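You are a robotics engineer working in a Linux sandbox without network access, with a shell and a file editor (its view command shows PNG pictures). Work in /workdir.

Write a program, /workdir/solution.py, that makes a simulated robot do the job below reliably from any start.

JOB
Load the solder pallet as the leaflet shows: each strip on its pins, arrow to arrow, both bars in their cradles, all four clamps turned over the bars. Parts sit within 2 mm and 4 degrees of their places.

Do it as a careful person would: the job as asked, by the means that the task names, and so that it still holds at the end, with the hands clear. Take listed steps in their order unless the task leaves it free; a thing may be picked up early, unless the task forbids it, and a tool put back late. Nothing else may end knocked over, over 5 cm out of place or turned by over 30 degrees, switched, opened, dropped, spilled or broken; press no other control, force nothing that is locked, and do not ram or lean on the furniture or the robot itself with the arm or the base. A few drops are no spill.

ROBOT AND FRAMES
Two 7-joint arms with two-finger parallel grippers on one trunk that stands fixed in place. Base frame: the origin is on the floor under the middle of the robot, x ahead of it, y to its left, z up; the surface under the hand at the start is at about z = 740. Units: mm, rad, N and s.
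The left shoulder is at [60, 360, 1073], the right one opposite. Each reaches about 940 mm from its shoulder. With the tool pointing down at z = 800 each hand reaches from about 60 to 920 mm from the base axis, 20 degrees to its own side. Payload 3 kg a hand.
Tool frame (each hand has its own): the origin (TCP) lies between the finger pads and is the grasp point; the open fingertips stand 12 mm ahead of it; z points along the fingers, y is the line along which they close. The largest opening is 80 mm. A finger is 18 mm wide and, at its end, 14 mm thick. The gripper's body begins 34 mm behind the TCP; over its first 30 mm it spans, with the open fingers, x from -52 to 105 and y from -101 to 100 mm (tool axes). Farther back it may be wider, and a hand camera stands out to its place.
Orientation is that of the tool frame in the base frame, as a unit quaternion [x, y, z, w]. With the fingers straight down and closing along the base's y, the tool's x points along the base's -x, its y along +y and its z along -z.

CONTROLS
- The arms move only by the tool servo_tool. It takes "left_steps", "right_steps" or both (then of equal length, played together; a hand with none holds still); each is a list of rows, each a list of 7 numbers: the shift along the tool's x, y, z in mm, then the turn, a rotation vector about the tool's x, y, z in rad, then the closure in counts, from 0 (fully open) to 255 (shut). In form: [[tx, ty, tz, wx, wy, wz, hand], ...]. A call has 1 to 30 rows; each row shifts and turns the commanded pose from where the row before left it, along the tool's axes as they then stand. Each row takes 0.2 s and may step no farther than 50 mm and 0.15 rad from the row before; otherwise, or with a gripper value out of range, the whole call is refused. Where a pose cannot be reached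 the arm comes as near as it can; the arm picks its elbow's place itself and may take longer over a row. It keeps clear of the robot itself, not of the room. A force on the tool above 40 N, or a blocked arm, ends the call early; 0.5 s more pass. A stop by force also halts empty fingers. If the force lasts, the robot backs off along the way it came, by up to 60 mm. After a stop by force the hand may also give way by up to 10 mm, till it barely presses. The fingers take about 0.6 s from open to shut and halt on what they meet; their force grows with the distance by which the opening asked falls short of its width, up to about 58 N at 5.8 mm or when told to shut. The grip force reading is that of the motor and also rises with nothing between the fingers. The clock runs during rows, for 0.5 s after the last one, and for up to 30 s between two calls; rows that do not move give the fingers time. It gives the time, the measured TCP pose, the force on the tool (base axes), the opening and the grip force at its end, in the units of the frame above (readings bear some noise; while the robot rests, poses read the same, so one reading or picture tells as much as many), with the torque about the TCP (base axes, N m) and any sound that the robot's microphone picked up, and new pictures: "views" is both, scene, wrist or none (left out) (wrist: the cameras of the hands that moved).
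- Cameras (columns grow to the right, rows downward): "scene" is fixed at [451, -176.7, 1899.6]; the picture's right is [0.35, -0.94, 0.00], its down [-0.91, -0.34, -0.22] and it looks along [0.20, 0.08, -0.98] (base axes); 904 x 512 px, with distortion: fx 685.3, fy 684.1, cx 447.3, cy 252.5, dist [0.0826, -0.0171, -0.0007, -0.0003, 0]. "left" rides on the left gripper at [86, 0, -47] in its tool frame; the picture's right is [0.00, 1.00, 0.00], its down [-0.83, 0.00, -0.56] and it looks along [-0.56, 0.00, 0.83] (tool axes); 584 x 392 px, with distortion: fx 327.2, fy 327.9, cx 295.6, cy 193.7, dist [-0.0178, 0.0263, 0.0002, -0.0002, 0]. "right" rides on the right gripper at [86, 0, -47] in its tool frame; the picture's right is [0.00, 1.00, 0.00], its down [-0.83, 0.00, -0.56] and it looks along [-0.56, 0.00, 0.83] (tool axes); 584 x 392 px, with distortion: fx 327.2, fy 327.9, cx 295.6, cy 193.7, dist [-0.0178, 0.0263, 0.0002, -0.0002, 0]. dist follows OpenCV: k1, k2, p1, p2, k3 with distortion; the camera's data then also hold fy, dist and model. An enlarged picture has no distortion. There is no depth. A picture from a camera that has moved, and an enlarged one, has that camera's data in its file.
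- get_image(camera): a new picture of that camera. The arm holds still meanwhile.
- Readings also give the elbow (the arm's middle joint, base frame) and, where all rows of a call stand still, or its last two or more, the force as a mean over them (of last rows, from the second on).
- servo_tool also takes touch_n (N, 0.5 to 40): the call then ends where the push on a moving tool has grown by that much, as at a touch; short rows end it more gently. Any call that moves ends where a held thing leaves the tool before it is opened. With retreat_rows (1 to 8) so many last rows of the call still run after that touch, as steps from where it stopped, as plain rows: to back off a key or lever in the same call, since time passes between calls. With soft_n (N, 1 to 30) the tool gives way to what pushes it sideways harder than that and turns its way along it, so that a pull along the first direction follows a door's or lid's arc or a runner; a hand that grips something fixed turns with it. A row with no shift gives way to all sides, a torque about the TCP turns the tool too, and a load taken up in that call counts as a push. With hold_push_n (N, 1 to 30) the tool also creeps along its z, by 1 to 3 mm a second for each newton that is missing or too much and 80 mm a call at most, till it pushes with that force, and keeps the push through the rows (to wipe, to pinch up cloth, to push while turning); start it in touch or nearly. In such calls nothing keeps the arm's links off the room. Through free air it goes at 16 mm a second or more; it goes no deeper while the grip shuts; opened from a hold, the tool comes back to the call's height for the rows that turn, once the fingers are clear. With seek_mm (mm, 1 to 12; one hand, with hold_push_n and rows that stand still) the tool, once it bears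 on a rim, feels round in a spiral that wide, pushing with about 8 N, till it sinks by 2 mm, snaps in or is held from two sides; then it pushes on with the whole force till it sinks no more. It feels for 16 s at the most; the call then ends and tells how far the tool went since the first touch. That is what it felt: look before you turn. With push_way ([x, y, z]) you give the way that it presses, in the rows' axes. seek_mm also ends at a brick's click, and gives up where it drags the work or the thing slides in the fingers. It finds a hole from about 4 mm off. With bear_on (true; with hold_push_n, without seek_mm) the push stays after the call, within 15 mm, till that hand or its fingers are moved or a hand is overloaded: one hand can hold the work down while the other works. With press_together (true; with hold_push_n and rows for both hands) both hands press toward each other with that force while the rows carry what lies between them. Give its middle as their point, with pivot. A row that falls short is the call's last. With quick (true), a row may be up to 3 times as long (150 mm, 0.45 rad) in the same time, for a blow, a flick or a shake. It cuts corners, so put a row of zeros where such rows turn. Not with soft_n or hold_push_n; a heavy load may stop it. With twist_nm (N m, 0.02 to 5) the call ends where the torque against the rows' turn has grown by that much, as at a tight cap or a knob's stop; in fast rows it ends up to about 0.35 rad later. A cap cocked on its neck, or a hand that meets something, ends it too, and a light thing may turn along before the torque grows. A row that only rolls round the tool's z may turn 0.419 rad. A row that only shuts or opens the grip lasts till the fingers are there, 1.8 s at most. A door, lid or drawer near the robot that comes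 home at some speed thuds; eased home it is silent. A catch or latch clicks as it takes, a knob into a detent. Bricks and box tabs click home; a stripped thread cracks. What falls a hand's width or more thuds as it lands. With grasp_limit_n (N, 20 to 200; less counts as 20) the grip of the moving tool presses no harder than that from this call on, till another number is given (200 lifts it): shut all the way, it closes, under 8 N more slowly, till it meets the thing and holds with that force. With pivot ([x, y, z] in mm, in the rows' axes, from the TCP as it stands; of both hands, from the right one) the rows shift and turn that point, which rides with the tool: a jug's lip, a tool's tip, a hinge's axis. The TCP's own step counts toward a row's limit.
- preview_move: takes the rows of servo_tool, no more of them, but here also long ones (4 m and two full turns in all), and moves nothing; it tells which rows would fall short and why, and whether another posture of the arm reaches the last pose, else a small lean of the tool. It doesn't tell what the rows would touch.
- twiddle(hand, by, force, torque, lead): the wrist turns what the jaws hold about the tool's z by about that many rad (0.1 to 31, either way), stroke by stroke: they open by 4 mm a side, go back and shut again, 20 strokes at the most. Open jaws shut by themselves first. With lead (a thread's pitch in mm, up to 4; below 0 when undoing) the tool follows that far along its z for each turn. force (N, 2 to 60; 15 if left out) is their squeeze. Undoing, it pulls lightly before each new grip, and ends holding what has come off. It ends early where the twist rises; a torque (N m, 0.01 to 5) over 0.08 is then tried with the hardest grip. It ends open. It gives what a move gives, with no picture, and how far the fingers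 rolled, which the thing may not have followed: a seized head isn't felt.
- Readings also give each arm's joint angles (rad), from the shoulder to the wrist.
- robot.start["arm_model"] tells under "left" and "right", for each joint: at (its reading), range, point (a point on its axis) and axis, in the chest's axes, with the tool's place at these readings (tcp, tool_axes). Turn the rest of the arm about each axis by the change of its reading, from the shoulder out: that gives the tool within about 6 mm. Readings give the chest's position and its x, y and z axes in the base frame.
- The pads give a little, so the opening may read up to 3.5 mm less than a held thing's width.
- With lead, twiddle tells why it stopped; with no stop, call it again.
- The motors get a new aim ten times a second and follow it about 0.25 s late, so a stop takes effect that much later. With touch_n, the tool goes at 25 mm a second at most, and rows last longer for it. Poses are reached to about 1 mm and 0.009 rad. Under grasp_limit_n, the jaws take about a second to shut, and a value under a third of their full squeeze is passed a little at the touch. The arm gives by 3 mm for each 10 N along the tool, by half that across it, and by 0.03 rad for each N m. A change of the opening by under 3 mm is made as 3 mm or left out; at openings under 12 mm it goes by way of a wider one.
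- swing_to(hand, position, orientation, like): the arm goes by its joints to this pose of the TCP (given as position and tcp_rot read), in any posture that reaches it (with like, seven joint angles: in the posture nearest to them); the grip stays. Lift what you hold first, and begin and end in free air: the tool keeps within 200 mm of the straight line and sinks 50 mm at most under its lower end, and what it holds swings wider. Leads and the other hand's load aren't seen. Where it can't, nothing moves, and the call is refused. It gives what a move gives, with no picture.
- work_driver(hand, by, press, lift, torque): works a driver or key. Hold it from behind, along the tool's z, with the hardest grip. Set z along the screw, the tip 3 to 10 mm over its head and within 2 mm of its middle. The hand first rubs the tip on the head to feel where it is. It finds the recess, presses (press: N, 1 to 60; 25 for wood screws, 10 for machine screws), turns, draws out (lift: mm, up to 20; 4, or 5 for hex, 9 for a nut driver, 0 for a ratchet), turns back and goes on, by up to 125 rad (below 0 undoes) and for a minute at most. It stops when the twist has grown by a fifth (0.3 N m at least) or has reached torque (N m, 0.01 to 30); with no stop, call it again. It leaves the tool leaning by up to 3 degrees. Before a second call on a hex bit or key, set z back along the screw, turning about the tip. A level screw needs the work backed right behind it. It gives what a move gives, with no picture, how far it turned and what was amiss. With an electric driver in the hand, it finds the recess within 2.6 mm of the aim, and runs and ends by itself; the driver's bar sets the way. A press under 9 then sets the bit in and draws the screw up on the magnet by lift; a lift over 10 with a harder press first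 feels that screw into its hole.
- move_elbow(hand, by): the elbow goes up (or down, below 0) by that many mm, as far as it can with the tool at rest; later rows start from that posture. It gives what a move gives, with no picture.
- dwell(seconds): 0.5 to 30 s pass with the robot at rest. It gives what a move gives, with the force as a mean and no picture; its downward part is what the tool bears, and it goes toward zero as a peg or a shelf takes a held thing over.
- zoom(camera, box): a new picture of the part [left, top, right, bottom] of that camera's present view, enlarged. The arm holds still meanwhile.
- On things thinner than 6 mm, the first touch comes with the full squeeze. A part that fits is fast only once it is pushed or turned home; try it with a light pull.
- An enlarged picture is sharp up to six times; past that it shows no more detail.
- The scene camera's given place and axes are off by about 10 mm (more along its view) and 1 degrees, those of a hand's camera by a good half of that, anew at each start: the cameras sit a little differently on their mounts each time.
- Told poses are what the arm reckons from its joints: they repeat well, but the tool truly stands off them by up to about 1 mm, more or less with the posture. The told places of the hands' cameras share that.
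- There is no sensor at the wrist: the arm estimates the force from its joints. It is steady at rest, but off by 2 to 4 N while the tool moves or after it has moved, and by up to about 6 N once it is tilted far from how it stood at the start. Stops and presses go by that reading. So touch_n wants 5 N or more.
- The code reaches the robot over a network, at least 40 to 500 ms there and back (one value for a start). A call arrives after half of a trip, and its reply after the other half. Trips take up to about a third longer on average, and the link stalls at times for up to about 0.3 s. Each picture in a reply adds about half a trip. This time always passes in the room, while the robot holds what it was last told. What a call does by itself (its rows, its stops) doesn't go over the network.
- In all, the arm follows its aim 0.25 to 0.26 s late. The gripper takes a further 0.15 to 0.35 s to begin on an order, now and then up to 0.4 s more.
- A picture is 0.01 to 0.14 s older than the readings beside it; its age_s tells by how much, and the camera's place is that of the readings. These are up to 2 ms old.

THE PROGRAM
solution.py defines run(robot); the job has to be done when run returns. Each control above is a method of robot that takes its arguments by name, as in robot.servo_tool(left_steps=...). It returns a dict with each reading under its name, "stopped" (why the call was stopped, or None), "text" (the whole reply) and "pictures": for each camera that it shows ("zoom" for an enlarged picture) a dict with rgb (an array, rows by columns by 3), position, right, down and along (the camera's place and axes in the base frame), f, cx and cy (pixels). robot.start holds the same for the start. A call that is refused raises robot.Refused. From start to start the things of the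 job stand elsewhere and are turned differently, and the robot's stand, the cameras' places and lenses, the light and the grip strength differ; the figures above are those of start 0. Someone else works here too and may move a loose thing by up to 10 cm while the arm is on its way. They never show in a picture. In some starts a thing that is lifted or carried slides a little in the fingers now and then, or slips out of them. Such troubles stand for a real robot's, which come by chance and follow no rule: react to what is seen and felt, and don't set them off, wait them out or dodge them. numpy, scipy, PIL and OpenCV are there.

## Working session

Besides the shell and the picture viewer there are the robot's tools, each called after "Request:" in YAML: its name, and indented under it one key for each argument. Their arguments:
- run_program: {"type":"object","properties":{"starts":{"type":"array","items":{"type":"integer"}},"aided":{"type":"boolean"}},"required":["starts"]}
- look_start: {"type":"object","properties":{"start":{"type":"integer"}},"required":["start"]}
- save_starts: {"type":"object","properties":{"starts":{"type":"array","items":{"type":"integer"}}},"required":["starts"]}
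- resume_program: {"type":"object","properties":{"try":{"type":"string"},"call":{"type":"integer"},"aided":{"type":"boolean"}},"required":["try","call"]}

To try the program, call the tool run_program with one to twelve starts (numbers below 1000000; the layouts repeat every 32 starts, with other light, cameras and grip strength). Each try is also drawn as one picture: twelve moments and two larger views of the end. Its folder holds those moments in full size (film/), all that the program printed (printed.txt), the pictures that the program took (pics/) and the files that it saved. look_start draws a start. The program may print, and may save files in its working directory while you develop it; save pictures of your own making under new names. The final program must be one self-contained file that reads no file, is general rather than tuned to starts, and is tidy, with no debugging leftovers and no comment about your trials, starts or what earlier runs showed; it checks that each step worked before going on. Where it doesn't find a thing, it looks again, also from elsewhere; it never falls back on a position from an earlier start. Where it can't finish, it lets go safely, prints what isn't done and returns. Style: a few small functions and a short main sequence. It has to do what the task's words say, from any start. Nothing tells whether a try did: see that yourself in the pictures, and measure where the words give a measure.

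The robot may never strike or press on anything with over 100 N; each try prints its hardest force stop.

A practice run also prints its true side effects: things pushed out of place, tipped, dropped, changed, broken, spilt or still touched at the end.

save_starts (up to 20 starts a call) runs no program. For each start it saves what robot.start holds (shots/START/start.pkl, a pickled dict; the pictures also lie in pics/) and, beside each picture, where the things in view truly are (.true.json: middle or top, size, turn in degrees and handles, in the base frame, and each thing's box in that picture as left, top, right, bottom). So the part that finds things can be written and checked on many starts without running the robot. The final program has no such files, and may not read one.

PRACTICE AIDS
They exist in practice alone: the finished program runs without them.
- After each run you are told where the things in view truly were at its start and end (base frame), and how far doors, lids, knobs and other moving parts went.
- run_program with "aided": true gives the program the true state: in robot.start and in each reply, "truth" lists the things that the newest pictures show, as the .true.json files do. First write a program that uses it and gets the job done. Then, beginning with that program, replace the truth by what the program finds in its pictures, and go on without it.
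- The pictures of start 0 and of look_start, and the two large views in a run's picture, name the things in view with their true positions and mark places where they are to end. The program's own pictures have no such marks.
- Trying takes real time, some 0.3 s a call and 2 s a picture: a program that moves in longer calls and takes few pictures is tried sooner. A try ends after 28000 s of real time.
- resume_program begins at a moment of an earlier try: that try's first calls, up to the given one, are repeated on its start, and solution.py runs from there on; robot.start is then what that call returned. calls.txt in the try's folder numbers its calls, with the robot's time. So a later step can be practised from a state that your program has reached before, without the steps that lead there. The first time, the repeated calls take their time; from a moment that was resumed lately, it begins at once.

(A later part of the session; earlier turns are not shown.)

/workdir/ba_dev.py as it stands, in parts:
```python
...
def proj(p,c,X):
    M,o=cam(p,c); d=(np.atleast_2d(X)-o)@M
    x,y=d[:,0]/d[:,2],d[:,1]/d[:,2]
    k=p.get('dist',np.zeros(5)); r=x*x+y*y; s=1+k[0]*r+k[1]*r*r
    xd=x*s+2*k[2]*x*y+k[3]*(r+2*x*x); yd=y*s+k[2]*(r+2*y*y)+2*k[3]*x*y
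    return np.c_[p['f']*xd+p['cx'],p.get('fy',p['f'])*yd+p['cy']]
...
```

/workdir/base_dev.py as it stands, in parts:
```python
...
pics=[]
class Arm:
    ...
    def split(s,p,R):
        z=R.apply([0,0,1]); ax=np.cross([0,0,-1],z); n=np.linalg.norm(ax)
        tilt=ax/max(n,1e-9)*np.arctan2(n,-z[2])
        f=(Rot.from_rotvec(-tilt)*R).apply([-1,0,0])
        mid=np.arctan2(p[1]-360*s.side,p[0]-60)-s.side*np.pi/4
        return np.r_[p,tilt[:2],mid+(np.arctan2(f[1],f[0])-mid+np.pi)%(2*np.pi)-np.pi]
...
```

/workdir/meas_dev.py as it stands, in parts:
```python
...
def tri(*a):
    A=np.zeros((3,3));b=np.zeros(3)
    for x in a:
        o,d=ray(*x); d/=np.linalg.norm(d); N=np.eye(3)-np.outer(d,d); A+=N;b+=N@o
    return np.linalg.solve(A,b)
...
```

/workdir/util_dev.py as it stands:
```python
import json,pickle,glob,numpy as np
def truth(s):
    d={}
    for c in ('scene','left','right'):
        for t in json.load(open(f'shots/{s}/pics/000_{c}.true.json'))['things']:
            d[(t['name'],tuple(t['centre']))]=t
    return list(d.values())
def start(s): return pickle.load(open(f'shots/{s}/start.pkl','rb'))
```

```bash
cd /workdir; head -92 runs/007_start0/printed.txt | cut -c1-170 | awk '/^   err/{printf " %s", $0; next}{printf "\n%s",$0}' | sed 's/right //; s/None //'; cat > showp.py <<'E'
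import sys,pickle,cv2,numpy as np
P=pickle.load(open(sys.argv[1],'rb')); cols=int(sys.argv[2]); tags=sys.argv[3:]
ims=[]
for p in P:
    if tags and p['tag'] not in tags: continue
    i=np.clip(p['rgb'].astype(float)*1.3,0,255).astype(np.uint8)[::-1,::-1,::-1].copy(); i=cv2.resize(i,(584,392)); cv2.putText(i,p['tag'],(4,14),0,0.5,(0,255,255),1); ims.append(i)
while len(ims)%cols: ims.append(ims[0]*0)
cv2.imwrite('pics/m.png',np.vstack([np.hstack(ims[i:i+cols]) for i in range(0,len(ims),cols)]))
E
python3 showp.py runs/007_start0/pics.pkl 3 pre held lifted hover low seated after clamp2 drag0
```

```text
[ 666.2 -325.4  830.7] F [1.5, 0.1, -1.9] T [-0.05, 0.39, -0.14] w 35.6 0.0 3.2     err [0.2 0.6 0.7] [0.24 0.09 0.43]
zero rows
[ 666.  -325.9  829.8] F [1.6, -0.6, -0.5] T [0.12, 0.42, -0.14] w 35.6 0.0 4.3 
[ 666.  -325.9  829.8] F [1.6, -0.5, -0.4] T [0.1, 0.41, -0.14] w 35.6 0.1 5.1 
small
[ 666.  -325.9  829.8] F [1.7, -0.6, -0.4] T [0.1, 0.43, -0.15] w 35.6 0.1 6.0 
[ 666.4 -326.8  830. ] F [1.0, -0.9, -0.1] T [0.13, 0.38, -0.12] w 35.6 0.0 6.8 
[ 666.4 -326.7  829.9] F [1.0, -0.8, 0.0] T [0.13, 0.38, -0.13] w 35.6 0.1 7.7 
[ 666.4 -326.7  829.9] F [1.1, -0.9, 0.0] T [0.13, 0.4, -0.12] w 35.6 0.0 8.6 
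[ 666.4 -326.7  829.9] F [1.0, -0.9, 0.0] T [0.13, 0.38, -0.13] w 35.6 0.0 9.4 
[ 665.8 -325.9  829.9] F [0.7, -1.6, 0.1] T [0.22, 0.27, -0.15] w 35.6 0.0 10.3 
[ 666.2 -325.9  779.8] F [1.7, -2.7, 0.0] T [0.15, 0.17, 0.05] w 35.6 0.1 11.3     err [ 0.2  0.1 -0.2] [-0.23 -0.42  0.11]
[ 666.  -326.1  779.6] F [1.6, 0.4, -1.2] T [-0.16, 0.17, -0.05] w 35.6 0.0 12.2     err [ 0.  -0.1 -0.4] [ 0.15  0.33 -0.06]
[ 666.2 -326.   779.8] F [1.7, 0.2, -1.2] T [-0.15, 0.18, -0.05] w 35.6 0.1 13.0     err [ 0.2  0.  -0.2] [0.15 0.17 0.11]
[ 665.7 -326.5  764.5] F [1.4, -1.5, 0.1] T [0.16, 0.26, 0.14] w 35.6 0.0 14.3     err [-0.3 -0.5  0.7] [-0.15 -0.33 -0.38]
[ 666.1 -325.6  764. ] F [1.1, 0.0, -1.1] T [-0.03, 0.25, 0.1] w 35.6 0.1 15.3     err [0.1 0.4 0.2] [-0.33  0.15  0.11]
[ 666.1 -325.6  763.9] F [1.2, 0.0, -1.3] T [-0.03, 0.23, 0.09] w 20.4 57.8 16.5 
clock: 16.5
left_position: [534.0, 266.2, 1050.8]
left_tcp_rot: [0.0, 1.0, 0.0, 0.0]
left_force: [-0.5, 0.4, 0.6]
left_mean force: [-0.44, 0.45, 0.64]
left_wrist_torque: [-0.01, 0.01, -0.18]
left_width: 80.1
left_finger_force: 0.1
left_joint angles: [0.119, -0.169, 0.075, 2.316, 0.016, 0.993, 0.183]
left_elbow: [87.1, 350.9, 1398.0]
right_position: [666.1, -325.6, 763.9]
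right_tcp_rot: [0.738, -0.675, 0.001, 0.003]
right_force: [1.2, 0.0, -1.3]
right_mean force: [1.15, 0.01, -1.37]
right_wrist_torque: [-0.03, 0.23, 0.09]
right_width: 20.4
right_finger_force: 57.8
right_joint angles: [-0.122, 0.688, 0.173, 1.957, -0.232, 0.518, -1.447]
right_elbow: [323.1, -378.1, 1266.0]
joints allow a turn about the tool's z of: [4.189, -2.618]
chest position: [0.1, -0.1, 1073.1]
chest axes: [[1.0, 0.0, 0.0], [0.0, 1.0, 0.0], [0.0, 0.0, 1.0]]
[ 665.9 -326.6  814.1] F [2.2, -0.8, -0.4] T [0.13, 0.35, -0.02] w 20.4 57.7 18.0     err [-0.1 -0.6 -0.9] [0.15 0.17 0.11]
[ 775.3 -119.9  816.9] F [0.4, -2.8, -1.9] T [0.32, 0.17, -0.24] w 20.4 58.2 21.4     err [0.3 0.1 1.9] [ 0.34 -0.46  0.  ]
[ 775.  -120.3  785.6] F [1.7, -1.0, -0.7] T [0.13, 0.26, -0.09] w 20.4 58.0 22.4     err [ 0.  -0.3 -0.4] [-0.34  0.    0.11]
[ 775.  -120.   786.9] F [1.4, 0.0, -2.5] T [0.12, 0.12, 0.0] w 20.4 58.0 23.3     err [0.  0.  0.9] [ 0.11  0.23 -0.46]
[ 775.2 -119.9  772.6] F [0.9, -1.5, -1.5] T [0.11, 0.18, -0.05] w 20.4 57.9 24.4     err [ 0.2  0.1 -0.4] [0.11 0.23 0.11]
[ 775.  -120.2  773.4] F [0.9, -2.0, 0.1] T [0.16, 0.29, 0.05] w 20.4 57.8 25.2     err [ 0.  -0.2  0.4] [-0.23 -0.46  0.11]
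[ 775.1 -120.1  770.1] F [4.0, -1.7, 0.7] T [0.04, 0.41, -0.03] w 20.4 57.5 26.5     err [ 0.1 -0.1  0.1] [0.11 0.23 0.11]
[ 775.4 -120.2  767.8] F [6.5, 1.3, 0.7] T [-0.09, 0.41, -0.15] w 20.4 57.9 27.5     err [ 0.4 -0.2 -0.2] [0.11 0.11 0.  ]
[ 775.4 -119.9  767.3] F [4.7, -1.0, 2.0] T [0.12, 0.32, -0.06] w 20.4 58.1 28.4     err [0.4 0.1 1.3] [-0.34 -0.11  0.11]
[ 775.5 -120.2  766.9] F [1.9, -1.5, 4.4] T [-0.05, 0.38, -0.04] w 20.4 57.8 29.4     err [ 0.5 -0.2  2.4] [ 0.23  0.   -0.46]
[ 775.4 -120.2  766.8] F [-0.4, 0.1, -2.5] T [-0.01, 0.13, -0.11] w 32.5 0.1 31.1 
[ 773.2 -119.3  825.8] F [0.8, -0.8, -1.0] T [0.19, 0.14, -0.12] w 32.5 0.2 32.2     err [-1.8  0.7 -4.2] [0.11 0.11 0.11]
[ 773.5 -119.4  826. ] F [0.2, -0.2, -1.6] T [0.12, 0.14, -0.03] w 80.1 0.1 33.6 
clamp
[ 656.3 -238.9  830. ] F [-0.6, -0.4, -0.9] T [0.01, 0.23, -0.02] w 24.9 0.1 36.1     err [1.3 0.1 0. ] [-0.11 -0.23  0.11]
[ 654.  -239.8  785.3] F [2.3, 0.0, -0.7] T [-0.11, 0.3, -0.01] w 24.9 0.0 38.5     err [-1.  -0.8  0.3] [-0.11 -0.23  0.11]
[ 653.7 -239.8  786.1] F [2.3, 0.6, -1.3] T [-0.07, 0.33, -0.04] w 7.0 23.3 41.1 
[ 655.1 -239.6  786.2] F [-2.5, -2.3, 1.8] T [-0.12, 0.12, -0.19] w 7.0 23.7 42.2     err [ 0.1 -0.6  1.2] [ 0.01 -0.11 -0.64]
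[ 655.6 -239.7  786.1] F [-0.9, -4.9, 4.9] T [0.09, 0.38, -0.13] w 7.0 23.6 43.5     err [ 0.6 -0.7  1.1] [-0.08 -0.14  0.02]
[ 655.7 -239.9  786. ] F [0.0, -6.9, 6.3] T [0.22, 0.38, -0.14] w 7.0 22.9 44.7     err [ 0.7 -0.9  1. ] [ 0.04 -0.11 -0.23]
[ 655.6 -239.6  785.9] F [2.9, -7.7, 8.2] T [0.08, 0.2, -0.3] w 7.0 23.6 46.1     err [ 0.6 -0.6  0.9] [0.1  0.06 0.1 ]
[ 655.6 -239.3  785.9] F [1.6, -8.1, 7.7] T [0.14, -0.05, -0.15] w 7.0 23.3 47.4     err [ 0.6 -0.3  0.9] [ 0.02  0.16 -0.11]
[ 655.  -238.7  785.9] F [-0.1, -7.6, 9.0] T [0.12, 0.31, -0.27] w 7.0 23.6 48.6     err [0.  0.3 0.9] [-0.08 -0.08  0.08]
[ 655.  -238.5  785.7] F [2.0, -7.1, 13.0] T [0.2, 0.26, -0.53] w 8.1 24.4 50.1     err [0.  0.5 0.7] [-0.07 -0.25 -0.54]
[ 655.  -238.5  785.7] F [2.4, -1.1, -0.9] T [0.07, 0.43, -0.05] w 24.9 0.1 51.7 
[ 652.7 -236.8  832.3] F [3.1, -0.2, -1.8] T [0.16, 0.28, -0.06] w 24.9 0.2 52.8     err [-2.3  2.2 -7.7] [-0.09  0.24  1.22]
```

View /workdir/pics/m.png

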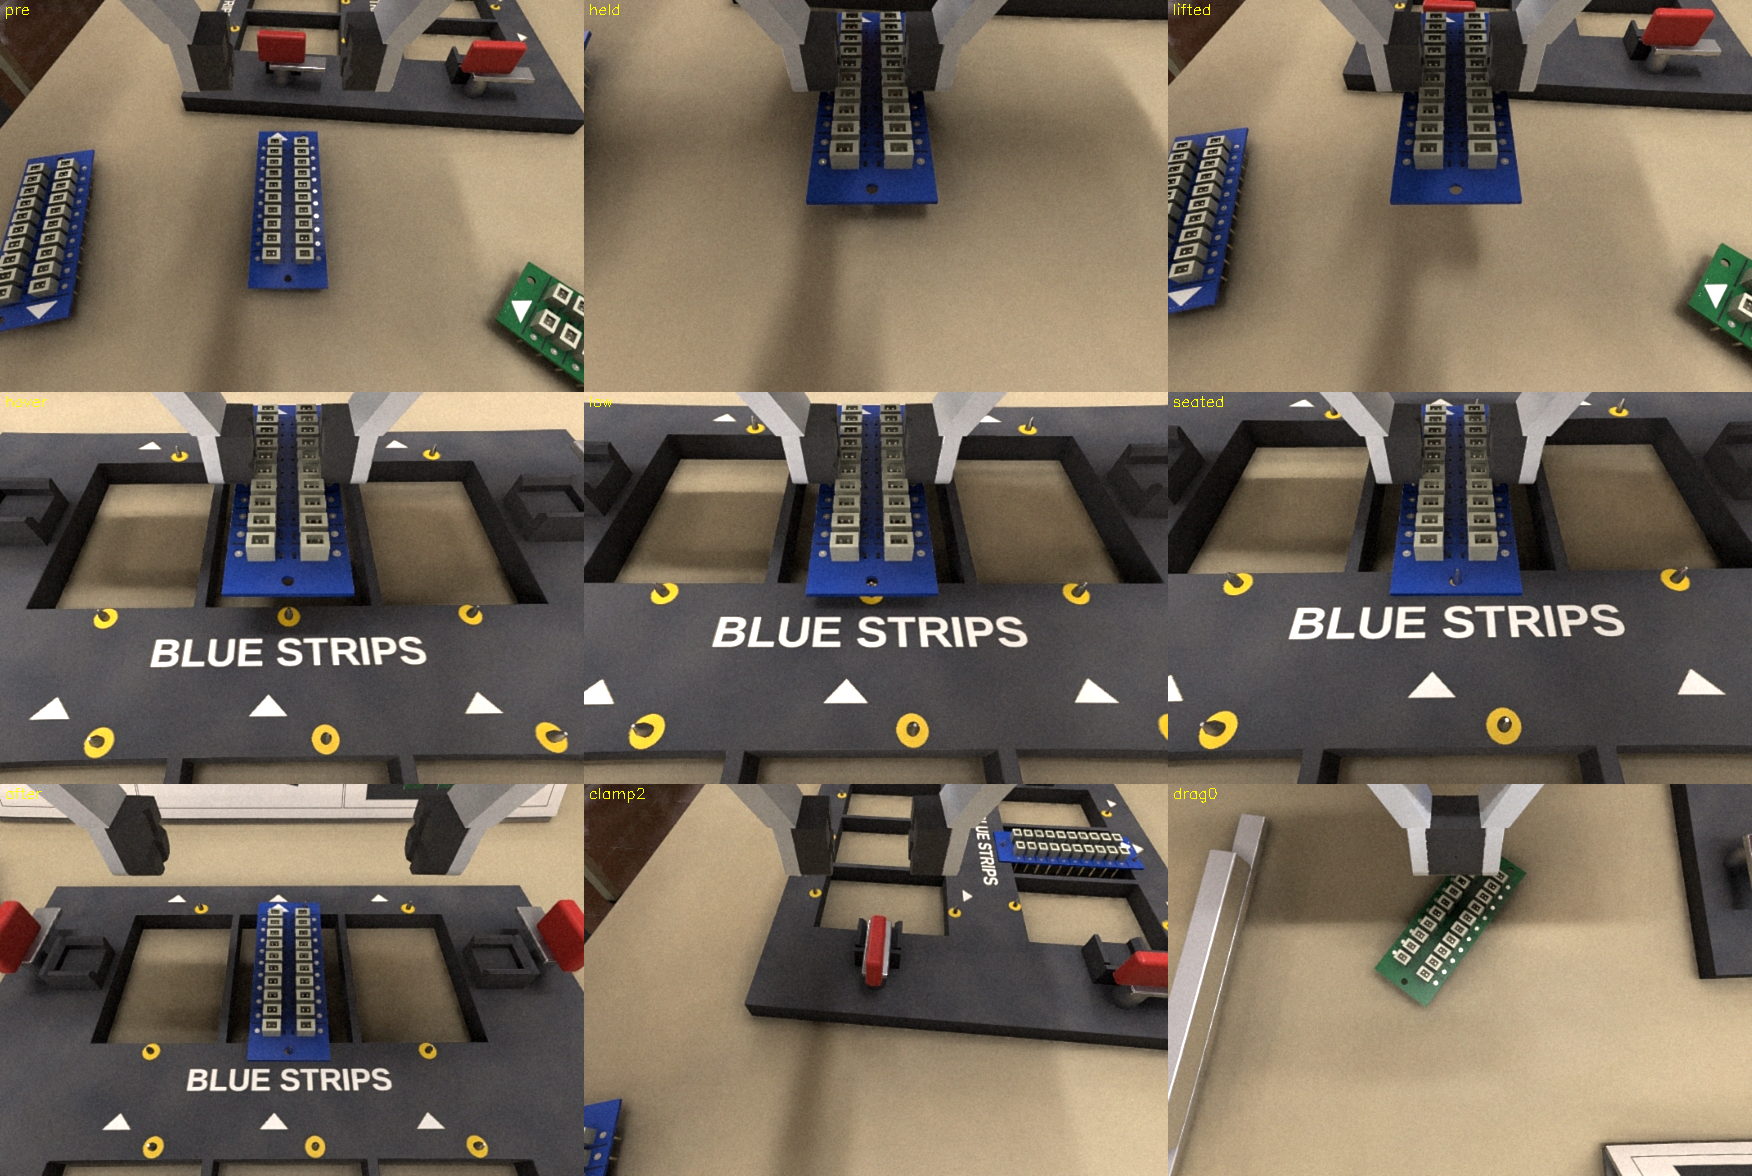

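```bash
cd /workdir; cat > meas2_dev.py <<'E'
from ba_dev import *
c=pickle.load(open('cal0.pkl','rb'))['right']
def ortho(p,T,xs,ys,z):
    X,Y=np.meshgrid(xs,ys,indexing='ij'); a=np.radians(T[2])
    W=np.c_[T[0]+X.ravel()*np.cos(a)-Y.ravel()*np.sin(a),T[1]+X.ravel()*np.sin(a)+Y.ravel()*np.cos(a),np.full(X.size,z)]
    uv=proj(p,c,W).reshape(*X.shape,2).astype(np.float32)
    return cv2.remap(p['rgb'],uv[...,0],uv[...,1],cv2.INTER_CUBIC)
def comps(m,xs,ys,lo,hi):
    n,l,st,ce=cv2.connectedComponentsWithStats(m.astype(np.uint8)); d=xs[1]-xs[0]
    for s,q in zip(st[1:],ce[1:]):
        if lo<s[4]*d*d<hi: print('  x %.2f..%.2f y %.2f..%.2f c(%.2f %.2f) A %.1f'%(xs[s[1]]-d/2,xs[s[1]+s[3]-1]+d/2,ys[s[0]]-d/2,ys[s[0]+s[2]-1]+d/2,xs[0]+q[1]*d,ys[0]+q[0]*d,s[4]*d*d))
V=[p for p in P if p['tag']=='cal' and p['hand']=='right']
Q=pickle.load(open('runs/007_start0/pics.pkl','rb'))
xs=np.arange(-30,0,.1); ys=np.arange(-80,80,.1)
for p in [V[7],[q for q in Q if q['tag']=='hover'][0]]:
    o=ortho(p,(715,-120,0),xs,ys,751.6).astype(float); print('arrows'); w=o.min(2); comps(w>(np.median(w)+np.percentile(w,99))/2,xs,ys,25,90)
    y=np.minimum(o[...,0],1.2*o[...,1])-1.5*o[...,2]; print('rings'); comps(y>(np.median(y)+np.percentile(y,99.5))/2,xs,ys,15,90)
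xs=np.arange(95,125,.1); o=ortho(V[7],(715,-120,0),xs,ys,751.6).astype(float); w=o.min(2);print('back'); comps(w>115,xs,ys,25,90)
Z={p['tag']:p for p in P if p['tag']!='cal'}
xs=np.arange(-48,48,.05); ys=np.arange(-19,19,.05)
for t in('strip_top_a','strip_top_b'):
    o=ortho(Z[t],(665.98,-326.05,94.98),xs,ys,756.1); print(t); comps((o.max(2)<115)&(o[...,2]<=o[...,0])&(o.max(2)>0),xs,ys,9,20)
print('bar rib end', )
E
python3 meas2_dev.py; cat >> meas_dev.py <<'E'
print('---')
a=np.radians(170); loc=lambda x:np.round([(x[0]-837)*np.cos(a)+(x[1]+525)*np.sin(a),-(x[0]-837)*np.sin(a)+(x[1]+525)*np.cos(a),x[2]],2)
for n,A,B in [('ribtop',(1569,1304),(828,1248)),('ribtop',(1566,1381),(915,1248)),('end',(1421,1327),(821,1438)),('end',(1415,1400),(921,1438)),('ribfoot',(1590,1398),(913,1323))]:
    print(n,loc(tri(('bar_top',*A),('bar_end',*B))))
E
python3 meas_dev.py | tail -5
```

```text
arrows
  x -12.55..-6.85 y 59.05..68.95 c(-10.42 64.05) A 33.8
  x -12.45..-7.15 y -56.95..-47.25 c(-10.50 -52.05) A 30.3
  x -12.35..-7.05 y 1.25..10.65 c(-10.43 5.97) A 29.2
rings
  x -22.25..-14.45 y -70.75..-63.35 c(-18.45 -66.83) A 37.9
  x -21.95..-14.35 y -12.75..-5.25 c(-18.18 -8.98) A 40.9
  x -21.95..-14.25 y 45.35..52.85 c(-18.08 49.05) A 43.0
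arrows
  x -12.45..-6.85 y -56.75..-46.85 c(-10.47 -51.76) A 29.1
  x -12.45..-6.75 y 1.35..11.25 c(-10.49 6.28) A 30.2
  x -12.45..-6.75 y 59.25..69.35 c(-10.45 64.37) A 31.2
rings
  x -21.75..-14.75 y -70.25..-63.15 c(-18.36 -66.30) A 28.6
  x -21.75..-14.75 y -12.15..-5.05 c(-18.28 -8.62) A 32.2
  x -21.75..-14.65 y 45.85..53.05 c(-18.31 49.18) A 30.5
back
strip_top_a
  x 9.37..12.57 y -9.52..-5.02 c(10.98 -7.30) A 13.4
  x 9.37..12.57 y 4.83..9.33 c(10.97 7.05) A 13.3
  x 16.67..19.87 y -9.52..-5.07 c(18.26 -7.30) A 13.2
  x 16.67..19.87 y 4.83..9.33 c(18.26 7.06) A 13.0
  x 22.32..47.97 y -18.07..-15.62 c(32.21 -16.22) A 10.8
  x 23.97..27.17 y -9.52..-5.07 c(25.56 -7.30) A 13.1
  x 23.97..27.12 y 4.83..9.28 c(25.56 7.06) A 13.0
  x 31.22..34.42 y 4.83..9.33 c(32.86 7.06) A 13.0
  x 31.27..34.42 y -9.52..-5.07 c(32.86 -7.31) A 13.0
strip_top_b
  x -34.38..-31.18 y -9.57..-5.07 c(-32.76 -7.30) A 13.1
  x -34.38..-31.18 y 4.83..9.28 c(-32.77 7.05) A 13.1
  x -27.08..-23.88 y -9.52..-5.07 c(-25.49 -7.30) A 13.0
  x -27.08..-23.88 y 4.83..9.28 c(-25.49 7.05) A 13.0
  x -19.78..-16.58 y -9.52..-5.07 c(-18.20 -7.30) A 13.0
  x -19.78..-16.63 y 4.83..9.28 c(-18.19 7.06) A 12.9
  x -12.53..-9.33 y 4.83..9.28 c(-10.89 7.06) A 13.0
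bar rib end
ribtop [ 75.33  -6.68 758.13]
ribtop [ 75.21   6.6  758.12]
end [106.14  -6.97 744.21]
end [106.29   6.5  744.37]
ribfoot [ 75.38   6.51 745.25]
```

```bash
mkdir -p /workdir/src; cd /workdir; cat > src/1_geometry.py <<'E'
"""Load the solder pallet: blue strips, green strips, the two bars, then the four clamps.

Poses are 4 x 4 matrices in the base frame (mm). A thing's own frame has its origin under its
middle, level with its foot, and x along its length, towards its arrow where it has one.
"""
from dataclasses import dataclass, field
from itertools import product

import cv2
import numpy as np
from numpy.linalg import inv, norm
from scipy.optimize import least_squares
from scipy.spatial.transform import Rotation

TABLE = 740.0
DEG = np.pi / 180


# ---------------------------------------------------------------- frames

def frame(x=0, y=0, z=0, rx=0, ry=0, rz=0):
    pose = np.eye(4)
    pose[:3, :3] = Rotation.from_rotvec([rx, ry, rz]).as_matrix()
    pose[:3, 3] = x, y, z
    return pose


def unframe(pose):
    return np.r_[pose[:3, 3], Rotation.from_matrix(pose[:3, :3]).as_rotvec()]


def apply(pose, points):
    return np.asarray(points, float) @ pose[:3, :3].T + pose[:3, 3]


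def heading(pose):
    return np.arctan2(pose[1, 0], pose[0, 0])


def wrap(angle):
    return (angle + np.pi) % (2 * np.pi) - np.pi


def apart(one, other):
    return norm((one - other)[:2, 3])


def raised(pose, height):
    return frame(z=height) @ pose


DOWN = frame(ry=np.pi)
HALF_TURN = frame(rz=np.pi)

E
cat > src/2_models.py <<'E'

# ---------------------------------------------------------------- the things of the job

DARK, WHITE, YELLOW, BLUE, GREEN = range(5)


@dataclass(eq=False)
class Model:
    """Edge rows: point, normal away from the shade, depth of the wall below, shade, fine or not."""
    name: str
    shade: int
    edges: np.ndarray
    boxes: list
    cutouts: list = field(default_factory=list)


def box(x, y, half_x, half_y, low, high):
    return np.array([[x - half_x, y - half_y, low], [x + half_x, y + half_y, high]], float)


def corners(block):
    return np.array(list(product(*block.T)))


def polygon(points, z, shade, step, wall=0, fine=False, hollow=False):
    points, rows = np.array(points, float), []
    for start, end in zip(points, np.roll(points, -1, 0)):
        length = norm(end - start)
        normal = np.array([end[1] - start[1], start[0] - end[0]]) / length * (-1 if hollow else 1)
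        count = max(1, round(length / step))
        rows += [[*(start + (end - start) * (i + 0.5) / count), z, *normal, wall, shade, fine]
                 for i in range(count)]
    return rows


def rim(block, shade, step, **kind):
    (x0, y0, _), (x1, y1, z) = block
    return polygon([(x0, y0), (x1, y0), (x1, y1), (x0, y1)], z, shade, step, **kind)


def ring(x, y, z, radius):
    return [[x + radius * np.cos(a), y + radius * np.sin(a), z, np.cos(a), np.sin(a), 0, YELLOW, True]
            for a in np.arange(12) * 30 * DEG]


ROWS, COLUMNS = {"blue": 60, "green": -60}, (58, 0, -58)
PLATE, PIN_HEIGHT = 12.0, 5.5
HOLES = np.array([[-42, 0, 9.2], [42, -9, 9.2]])
BOARD, SOCKETS = box(0, 0, 46, 17, 9.2, 10.5), box(0, 0, 35.5, 10.8, 10.5, 16)
BAR_FOOT, BAR_RIB = box(0, 0, 106, 6.8, 0, 4.6), box(0, 0, 75.2, 6.8, 4.6, 18.5)
WING = box(0, 0, 14, 3.5, 28, 46)


def pallet_model():
    plate = box(0, 0, 122, 138, 0, PLATE)
    edges, windows = rim(plate, DARK, 12, wall=PLATE), []
    for x, y in product(ROWS.values(), COLUMNS):
        windows.append(box(x, y, 38, 27, 0, PLATE))
        edges += rim(windows[-1], DARK, 18, wall=PLATE, hollow=True)
        edges += polygon([(x + 47.5, y + 0.5), (x + 53.5, y + 6), (x + 47.5, y + 11.5)],
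                         PLATE, WHITE, 3, fine=True)
        for dx, dy, _ in HOLES:
            edges += ring(x + dx, y + dy, PLATE, 3.5)
    fittings = [box(x, side * 119, 16, 16, PLATE, 46) for x, side in product(ROWS.values(), (1, -1))]
    fittings += [box(x, side * 99, 12, 11, PLATE, 24) for x, side in product(ROWS.values(), (1, -1))]
    return Model("pallet", DARK, np.array(edges), [plate] + fittings, windows)


def strip_model(name, shade):
    edges = rim(BOARD, shade, 3, wall=1.3)
    for x, y in product((np.arange(10) - 4.5) * 7.3, (7.2, -7.2)):
        edges += rim(box(x, y, 1.6, 2.25, 12, 16), WHITE, 3.5, fine=True, hollow=True)
    return Model(name, shade, np.array(edges), [BOARD, SOCKETS])


def bar_model():
    edges = rim(BAR_RIB, WHITE, 4) + [e for e in rim(BAR_FOOT, WHITE, 3) if abs(e[0]) > 78]
    return Model("bar", WHITE, np.array(edges), [BAR_FOOT, BAR_RIB])


PALLET, BAR = pallet_model(), bar_model()
STRIPS = {"blue": strip_model("blue strip", BLUE), "green": strip_model("green strip", GREEN)}

E
cat > src/3_vision.py <<'E'

# ---------------------------------------------------------------- seeing

class View:
    """A hand camera's picture, with the camera's corrected pose and white balance."""

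    def __init__(self, picture, tool, width, mount, gains):
        self.lens, self.tool = picture, tool
        self.told = np.eye(4)
        self.told[:3] = np.c_[picture["right"], picture["down"], picture["along"], picture["position"]]
        self.pose = self.told @ frame(*mount)
        self.rgb = cv2.GaussianBlur(picture["rgb"].astype(np.float32), (0, 0), 0.7) * np.float32(gains)
        red, green, blue = cv2.split(self.rgb)
        self.shades = [-(red + green) / 2, self.rgb.min(2), (red + green) / 2 - blue, blue - red, green - red]
        self.open = np.ones(red.shape, np.uint8)
        for side, block in product((1, -1), (box(0, 7.5, 11, 8.5, -9, 13), box(0, 16, 12, 17, -36, -5))):
            finger = self.pixels(apply(tool, (corners(block) + [0, width / 2, 0]) * [1, side, 1]))
            cv2.fillConvexPoly(self.open, cv2.convexHull(np.int32(finger)), 0)

    def pixels(self, points, pose=None):
        local = apply(inv(self.pose if pose is None else pose), points)
        depth = np.maximum(local[..., 2], 1)
        x, y = np.clip(local[..., 0] / depth, -2, 2), np.clip(local[..., 1] / depth, -2, 2)
        k1, k2, p1, p2 = self.lens["dist"][:4]
        r2 = x * x + y * y
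        swell = 1 + k1 * r2 + k2 * r2 * r2
        x, y = (x * swell + 2 * p1 * x * y + p2 * (r2 + 2 * x * x),
                y * swell + 2 * p2 * x * y + p1 * (r2 + 2 * y * y))
        return np.stack([self.lens["f"] * x + self.lens["cx"], self.lens["fy"] * y + self.lens["cy"]], -1)

    def sees(self, points, blockers=()):
        """Which points are in the picture and hidden by neither a finger nor a (pose, box)."""
        seen = sample(self.open.astype(np.float32), self.pixels(points)[None])[0] > 0.99
        for pose, block in blockers:
            start = apply(inv(pose), points)
            ray = apply(inv(pose), self.pose[:3, 3]) - start
            hits = (block[:, None] + [[[0.2]], [[-0.2]]] - start) / np.where(abs(ray) < 1e-9, 1e-9, ray)
            seen &= np.maximum(hits.min(0).max(1), 0) > hits.max(0).min(1)
        return seen


def sample(image, pixels):
    pixels = np.float32(pixels)
    return cv2.remap(image, pixels[..., 0], pixels[..., 1], cv2.INTER_LINEAR)


def match_edges(view, model, pose, span, blockers=()):
    """For each model edge in sight: its row, the best edge pixel within span, its normal, its step."""
    edges = model.edges[(model.edges[:, 7] == 0) | (span <= 4)].copy()
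    facing = ((apply(inv(pose), view.pose[:3, 3]) - edges[:, :3])[:, :2] * edges[:, 3:5]).sum(1) > 0
    edges[:, 2] -= facing * edges[:, 5]
    own = [(pose, block) for block in model.boxes[1:]]
    edges = edges[view.sees(apply(pose, edges[:, :3]), own + list(blockers))]
    if len(edges) < 8:
        return None
    outward = np.c_[edges[:, 3:5], np.zeros(len(edges))]
    here, out, along = (view.pixels(apply(pose, edges[:, :3] + step))
                        for step in (0, outward, np.cross(outward, [0, 0, 1])))
    normal = (along - here)[:, ::-1] * [1, -1]
    normal *= (np.sign((normal * (out - here)).sum(1)) / norm(normal, axis=1))[:, None]
    offsets = np.arange(-span - 1.5, span + 1.6, 0.5)
    line = here[:, None] + offsets[:, None] * normal[:, None]
    profile = np.choose(edges[:, 6:7].astype(int), [sample(shade, line) for shade in view.shades])
    drop = (profile[:, :-4] - profile[:, 4:]) * (sample(view.open, line[:, :-4]) * sample(view.open, line[:, 4:]))
    offsets, rows = offsets[2:-2], np.arange(len(edges))
    best = (drop * (1 - 0.4 * (offsets / span) ** 2))[:, 1:-1].argmax(1) + 1
    before, peak, after = (drop[rows, best + i] for i in (-1, 0, 1))
    shift = np.clip((after - before) / np.maximum(4 * peak - 2 * before - 2 * after, 1e-3), -1, 1)
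    return edges, here + (offsets[best] + shift / 2)[:, None] * normal, normal, peak


def misses(view, matches, pose, camera=None):
    edges, found, normal, step = matches
    return ((view.pixels(apply(pose, edges[:, :3]), camera) - found) * normal).sum(1) * (step > 5)


FLAT = (1e3, 1e3, 1e-3, 1e-5, 1e-5, 10)
LOOSE = (1e3, 1e3, 10, 0.05, 0.05, 10)


def align(view, model, pose, give=FLAT, spans=(8, 5, 3, 2), blockers=()):
    """Fit the model's edges to the picture. give is how freely each of the six axes may change.

    Returns the pose, the share of the outline in sight that fits, and the last matches.
    """
    start, change = pose, np.zeros(6)
    for span in spans:
        matches = match_edges(view, model, pose, span, blockers)
        if matches is None:
            return pose, 0.0, None
        weight = np.where(matches[0][:, 7] > 0, 1, 0.5)

        def errors(change):
            miss = misses(view, matches, start @ frame(*change))
            return np.r_[weight * miss / np.sqrt(np.hypot(1, miss / (0.2 * span)) + abs(miss) / span), change / give]

        change = least_squares(errors, change, method="lm", x_scale=(1, 1, 1, 0.02, 0.02, 0.02), xtol=1e-4).x
        pose = start @ frame(*change)
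    fits = (abs(misses(view, matches, pose)) < 1.2) & (matches[3] > 5)
    outline = matches[0][:, 7] == 0
    return pose, fits[outline].sum() / max(outline.sum(), 20), tuple(m[fits] for m in matches)


def top_view(view, middle, radius, z, pitch):
    """The picture laid on the level z, rows along x and columns along y, and where it is valid."""
    steps = np.arange(-radius, radius + 0.1, pitch)
    points = np.stack(np.broadcast_arrays(middle[0] + steps[:, None], middle[1] + steps, z), -1)
    pixels = view.pixels(points)
    steep = norm(points[..., :2] - view.pose[:2, 3], axis=2) < 1.7 * (view.pose[2, 3] - z)
    return points, sample(view.rgb, pixels), steep & (sample(view.open.astype(np.float32), pixels) > 0.99)


def likeness(rgb, shade, table):
    """From 0 to 1, how much each pixel looks like a thing of this shade rather than the table."""
    red, green, blue = np.moveaxis(rgb + 3, -1, 0)
    light = (red + green) / (table[0] + table[1])
    if shade == DARK:
        return np.clip((0.75 - light) / 0.2, 0, 1)
    if shade == WHITE:
        warmth = np.log((red + green) / (2 * blue)) / np.log((table[0] + table[1]) / (2 * table[2]))
        return np.clip((0.8 - abs(warmth)) / 0.35, 0, 1) * np.clip((light - 0.5) / 0.15, 0, 1)
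    excess = blue - (red + green) / 2 if shade == BLUE else green - np.maximum(red, blue)
    level = 0.16 if shade == BLUE else 0.06
    mask = np.float32(np.clip(excess / table.mean() / level - 0.5, 0, 1))
    return cv2.morphologyEx(mask, cv2.MORPH_CLOSE, cv2.getStructuringElement(cv2.MORPH_ELLIPSE, (7, 7)))


def candidates(view, model, table, middle, radius, count):
    """Rough poses on the table where the model's outline matches the colours of the top view."""
    block, pitch = model.boxes[0], 4 if model is PALLET else 2
    reach = pitch * int((norm(block[1, :2]) + 12) / pitch)
    z = TABLE + (12 if model is BAR else block[1, 2])
    points, rgb, valid = top_view(view, middle, pitch * int(radius / pitch) + reach, z, pitch)
    look = np.float32((2 * likeness(rgb, model.shade, table) - 1) * valid)
    steps = np.arange(-reach, reach + 0.1, pitch)
    grid = np.stack(np.broadcast_arrays(steps[:, None], steps, 0), -1)
    angles, scores = np.arange(0, 180, 4 if model is BAR else 6) * DEG, []
    for angle in angles:
        local = apply(frame(rz=-angle), grid)[..., :2]

        def within(area, margin=0):
            return ((local > area[0, :2] - margin) & (local < area[1, :2] + margin)).all(-1)

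        inside = within(block) & ~np.any([within(c) for c in model.cutouts], axis=0)
        around = within(block, 12) & ~inside & (within(block) | ~within(block, 4))
        stencil = np.float32(inside / inside.sum() - around / around.sum()) / 2
        scores.append(cv2.matchTemplate(look, stencil, cv2.TM_CCORR))
    best, turn, edge = np.max(scores, 0), np.argmax(scores, 0), reach // pitch
    poses = []
    while len(poses) < count and best.max() > 0.3:
        row, column = np.unravel_index(best.argmax(), best.shape)
        poses.append(frame(*points[row + edge, column + edge, :2], TABLE, rz=angles[turn[row, column]]))
        taken = cv2.boxPoints(((float(column), float(row)), (3.2 * block[1, 1] / pitch + 6, 3 * block[1, 0] / pitch),
                               -angles[turn[row, column]] / DEG))
        cv2.fillConvexPoly(best, np.int32(taken), 0)
    return poses


def arrow_lead(view, model, pose):
    """Above 0 if a strip's white arrow is at the pose's +x end, below 0 if it is at the other."""
    patch = np.array([(x, y, BOARD[1, 2]) for x in (39.5, 40.5, 41.5) for y in (4.5, 6, 7.5)])
    votes = []
    for end, sign in ((pose, 1), (pose @ HALF_TURN, -1)):
        arrow, bare = apply(end, patch), apply(end, patch * [1, 0, 1] + [1.5, 13.5, 0])
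        seen = view.sees(arrow, [(end, SOCKETS)]) & view.sees(bare, [(end, SOCKETS)])
        if seen.sum() >= 3:
            white, plain = (sample(view.shades[WHITE], view.pixels(p[seen])[None]).mean() for p in (arrow, bare))
            votes.append(sign * ((white - plain) / (white + plain) - 0.06))
    return sum(votes)

E
cat > test_det.py <<'E'
import sys,time
for f in ('1_geometry','2_models','3_vision'): exec(open(f'src/{f}.py').read())
from util_dev import *
def tool(S,h):
    T=np.eye(4); T[:3,:3]=Rotation.from_quat(S[h+'_tcp_rot']).as_matrix(); T[:3,3]=S[h+'_position']; return T
for s in range(32):
    S=start(s); T=truth(s); h='right'
    v=View(S['pictures'][h],tool(S,h),80,np.zeros(6),np.ones(3))
    tb=np.percentile(v.rgb.reshape(-1,3),65,axis=0)
    t0=time.time()
    C=candidates(v,PALLET,tb,(650,-150),300,2)
    Pt=[t for t in T if 'pallet' in t['name']][0]['centre']
    o=[]
    for c in C[:1]:
        r=[align(v,PALLET,c@f,LOOSE) for f in (np.eye(4),HALF_TURN)]
        n=[0 if x[2] is None else int(x[2][0][:,7].sum()) for x in r]
        p,q,m=r[np.argmax(n)]
        pl=np.median(sample(v.rgb,v.pixels(apply(p,[[(x,y,12) for x in (-110,-20,0,20,110) for y in (-125,-100,100,125)]])))[0],0)
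        tb=np.median(sample(v.rgb,v.pixels(apply(p,[[(x,y,0) for x in (-70,-60,50,60) for y in (-58,0,58)]])))[0],0)
        wh=np.median(sample(v.rgb,v.pixels(apply(p,[[(-10.5,y+6,12) for y in (-58,0,58)]])))[0],0)
        print(s,len(C),(c[:2,3]-Pt[:2]).round(),(p[:3,3]-[*Pt[:2],740]).round(1),round(heading(p)/DEG,1),round(q,2),n,'plate',int(pl[1]),(pl/pl[1]).round(2)[::2],'table',int(tb[1]),(tb/tb[1]*pl[1]/pl).round(2)[::2],'white',int(wh[1]),(wh/wh[1]*pl[1]/pl).round(2)[::2],round(time.time()-t0,1))
E
python3 test_det.py
```

```text
0 1 [ 3. -2.] [ 9.1  0.9 -7.3] 0.2 0.89 [203, 16] plate 58 [1.03 1.03] table 119 [1.09 0.79] white 193 [1.01 0.94] 0.2
1 1 [-7.  4.] [-2.2  3.9  2.1] -0.2 0.92 [202, 13] plate 101 [1.03 1.01] table 201 [1.08 0.81] white 246 [0.98 0.99] 0.2
2 1 [-7.  4.] [-1.   2.3 -3.2] -0.2 0.83 [204, 15] plate 84 [1.03 1.02] table 172 [1.06 0.81] white 240 [0.97 0.98] 0.2
3 1 [-7.  4.] [-6.7  4.1  6.6] 0.6 0.82 [204, 14] plate 51 [1.06 0.96] table 110 [1.08 0.78] white 172 [0.98 0.96] 0.2
4 1 [-3.  2.] [1.1 3.6 0.4] 0.3 0.95 [199, 94] plate 71 [1.03 0.97] table 145 [1.08 0.81] white 192 [1.   0.97] 0.2
5 1 [-11.  -4.] [-5.6 -3.6 -2. ] 0.1 0.97 [168, 7] plate 74 [0.95 1.09] table 143 [1.09 0.79] white 240 [1.02 0.93] 0.2
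6 1 [-3.  0.] [-3.3  0.   6.6] -0.7 0.98 [201, 141] plate 79 [1.04 0.98] table 159 [1.08 0.8 ] white 216 [0.98 0.99] 0.2
7 1 [3. 8.] [1.5 6.1 8.3] -0.1 0.82 [204, 14] plate 80 [1.08 0.92] table 165 [1.08 0.81] white 231 [0.97 1.01] 0.3
8 1 [-5.  0.] [ 5.1  1.1 -4. ] -0.2 0.89 [198, 75] plate 86 [1.01 0.93] table 172 [1.08 0.81] white 223 [0.99 1.02] 0.2
9 1 [ 1. -6.] [ 3.6 -6.3 -0.3] -0.8 0.92 [204, 13] plate 85 [1.02 0.98] table 174 [1.08 0.81] white 248 [0.98 1.01] 0.2
10 1 [-5. -8.] [-0.9 -9.5  0.1] -0.2 0.91 [201, 47] plate 85 [0.98 1.  ] table 169 [1.08 0.81] white 227 [1.01 0.98] 0.2
11 1 [-5. -6.] [ 0.8 -3.9 -0.1] -0.5 0.85 [201, 18] plate 71 [1.04 1.04] table 150 [1.07 0.8 ] white 216 [0.99 0.95] 0.2
12 1 [-5. -6.] [  7.4  -3.5 -10.7] -0.4 0.96 [192, 30] plate 74 [0.96 1.07] table 152 [1.08 0.79] white 211 [1.02 0.93] 0.2
13 1 [-7. -6.] [-4.  -5.6  3.5] 0.5 0.84 [199, 33] plate 97 [1.02 0.9 ] table 193 [1.07 0.82] white 235 [0.98 1.07] 0.2
14 1 [-3. -4.] [ 3.6 -2.8 -4.2] 0.1 0.97 [168, 5] plate 73 [1.03 0.98] table 130 [1.09 0.81] white 225 [0.98 0.99] 0.2
15 1 [-5.  4.] [3.7 4.7 2.4] 1.0 0.93 [203, 150] plate 83 [1.04 0.98] table 169 [1.07 0.8 ] white 202 [0.99 0.98] 0.2
16 1 [-13.   0.] [-8.1  1.5 -3.1] -0.0 0.97 [168, 9] plate 67 [1.02 0.95] table 129 [1.1  0.81] white 218 [1.01 0.97] 0.2
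17 1 [-9.  0.] [-3.6  1.2  1.2] 0.6 0.82 [201, 13] plate 81 [0.93 1.03] table 165 [1.09 0.8 ] white 241 [1.06 0.96] 0.2
18 1 [5. 0.] [8.5 2.  1. ] -0.3 0.95 [201, 15] plate 74 [1.01 0.99] table 151 [1.07 0.79] white 231 [1.   0.96] 0.2
19 1 [-11.  -8.] [-6.8 -7.6  3.1] -0.1 0.89 [195, 14] plate 65 [1.01 1.04] table 136 [1.08 0.78] white 197 [1.   0.94] 0.2
20 1 [-3. -2.] [-1.3 -2.1 -0.5] 0.1 0.97 [168, 7] plate 89 [0.98 0.99] table 167 [1.09 0.8 ] white 250 [1.02 1.  ] 0.2
21 1 [-7.  0.] [-4.9  0.2  2.2] 0.3 0.81 [203, 14] plate 81 [0.97 1.04] table 166 [1.08 0.81] white 236 [1.02 0.96] 0.2
22 1 [ 1. -6.] [ 14.   -3.9 -19.5] -0.2 0.93 [202, 11] plate 77 [0.92 1.03] table 157 [1.1  0.81] white 238 [1.04 0.96] 0.2
23 1 [-3. -4.] [-1.  -3.8  7.4] -0.6 0.83 [197, 29] plate 93 [0.98 1.02] table 187 [1.08 0.8 ] white 226 [1.02 0.95] 0.2
24 1 [-5. -6.] [ 11.1  -3.9 -13.8] 0.1 0.95 [200, 109] plate 77 [1.01 0.96] table 155 [1.09 0.81] white 202 [1.02 0.99] 0.2
25 1 [-5. -4.] [ 0.2 -2.6 -1.6] -0.3 0.82 [201, 13] plate 73 [0.84 1.1 ] table 151 [1.1  0.79] white 230 [1.05 0.94] 0.2
26 1 [-25.  -4.] [-8.3 -4.6 -6.7] -0.7 0.96 [197, 70] plate 64 [1.02 1.01] table 131 [1.07 0.8 ] white 150 [1.   0.98] 0.2
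27 1 [-5.  0.] [-5.7 -0.7  7.1] 0.2 0.86 [201, 14] plate 59 [1.06 0.93] table 125 [1.07 0.78] white 202 [0.99 0.97] 0.2
28 2 [-11.   0.] [-7.4  0.5  4.2] -0.6 0.95 [203, 16] plate 61 [0.97 1.01] table 127 [1.1  0.78] white 187 [1.01 0.94] 0.2
29 1 [-7. -6.] [ 3.8 -6.1 -6.6] -0.5 0.97 [168, 6] plate 68 [0.96 1.03] table 133 [1.11 0.79] white 220 [1.03 0.95] 0.2
30 1 [-9. -6.] [-2.6 -5.2 -1.6] -0.0 0.81 [200, 15] plate 89 [1.04 0.94] table 182 [1.07 0.81] white 241 [0.97 1.  ] 0.2
31 1 [-15.   0.] [-16.6   1.    8. ] -0.1 0.95 [204, 14] plate 80 [1.02 0.96] table 160 [1.08 0.81] white 247 [0.98 1.  ] 0.2
```

```bash
cd /workdir; python3 - <<'E'
for f in ('1_geometry','2_models','3_vision'): exec(open(f'src/{f}.py').read())
from util_dev import *
ims=[]
for s,h in ((1,'left'),(12,'left'),(21,'left'),(12,'right')):
    S=start(s); T=np.eye(4); T[:3,:3]=Rotation.from_quat(S[h+'_tcp_rot']).as_matrix(); T[:3,3]=S[h+'_position']
    v=View(S['pictures']['scene'],T,80,np.zeros(6),np.ones(3))
    c=v.pixels(apply(T,[20,0,-40])); k=3; 
    M=np.array([[k,0,450-k*c[0]],[0,k,300-k*c[1]]])
    im=cv2.warpAffine(S['pictures']['scene']['rgb'][...,::-1],M,(900,520),flags=cv2.INTER_CUBIC); im=cv2.convertScaleAbs(im,alpha=1.4)
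    for b,col in ((np.array([[-32,-101,-64],[32,100,-34]]),(0,255,0)),(np.array([[75,-18,-70],[105,18,-34]]),(0,0,255))):
        P=corners(b); U=v.pixels(apply(T,P))@M[:,:2].T+M[:,2]
        for i in range(8):
            for j in range(i):
                if (P[i]!=P[j]).sum()==1: cv2.line(im,tuple(np.int32(U[i])),tuple(np.int32(U[j])),col,1)
    ims.append(im)
cv2.imwrite('pics/m.png',np.vstack([np.hstack(ims[:2]),np.hstack(ims[2:])]))
E
```

```text
(no output)
```

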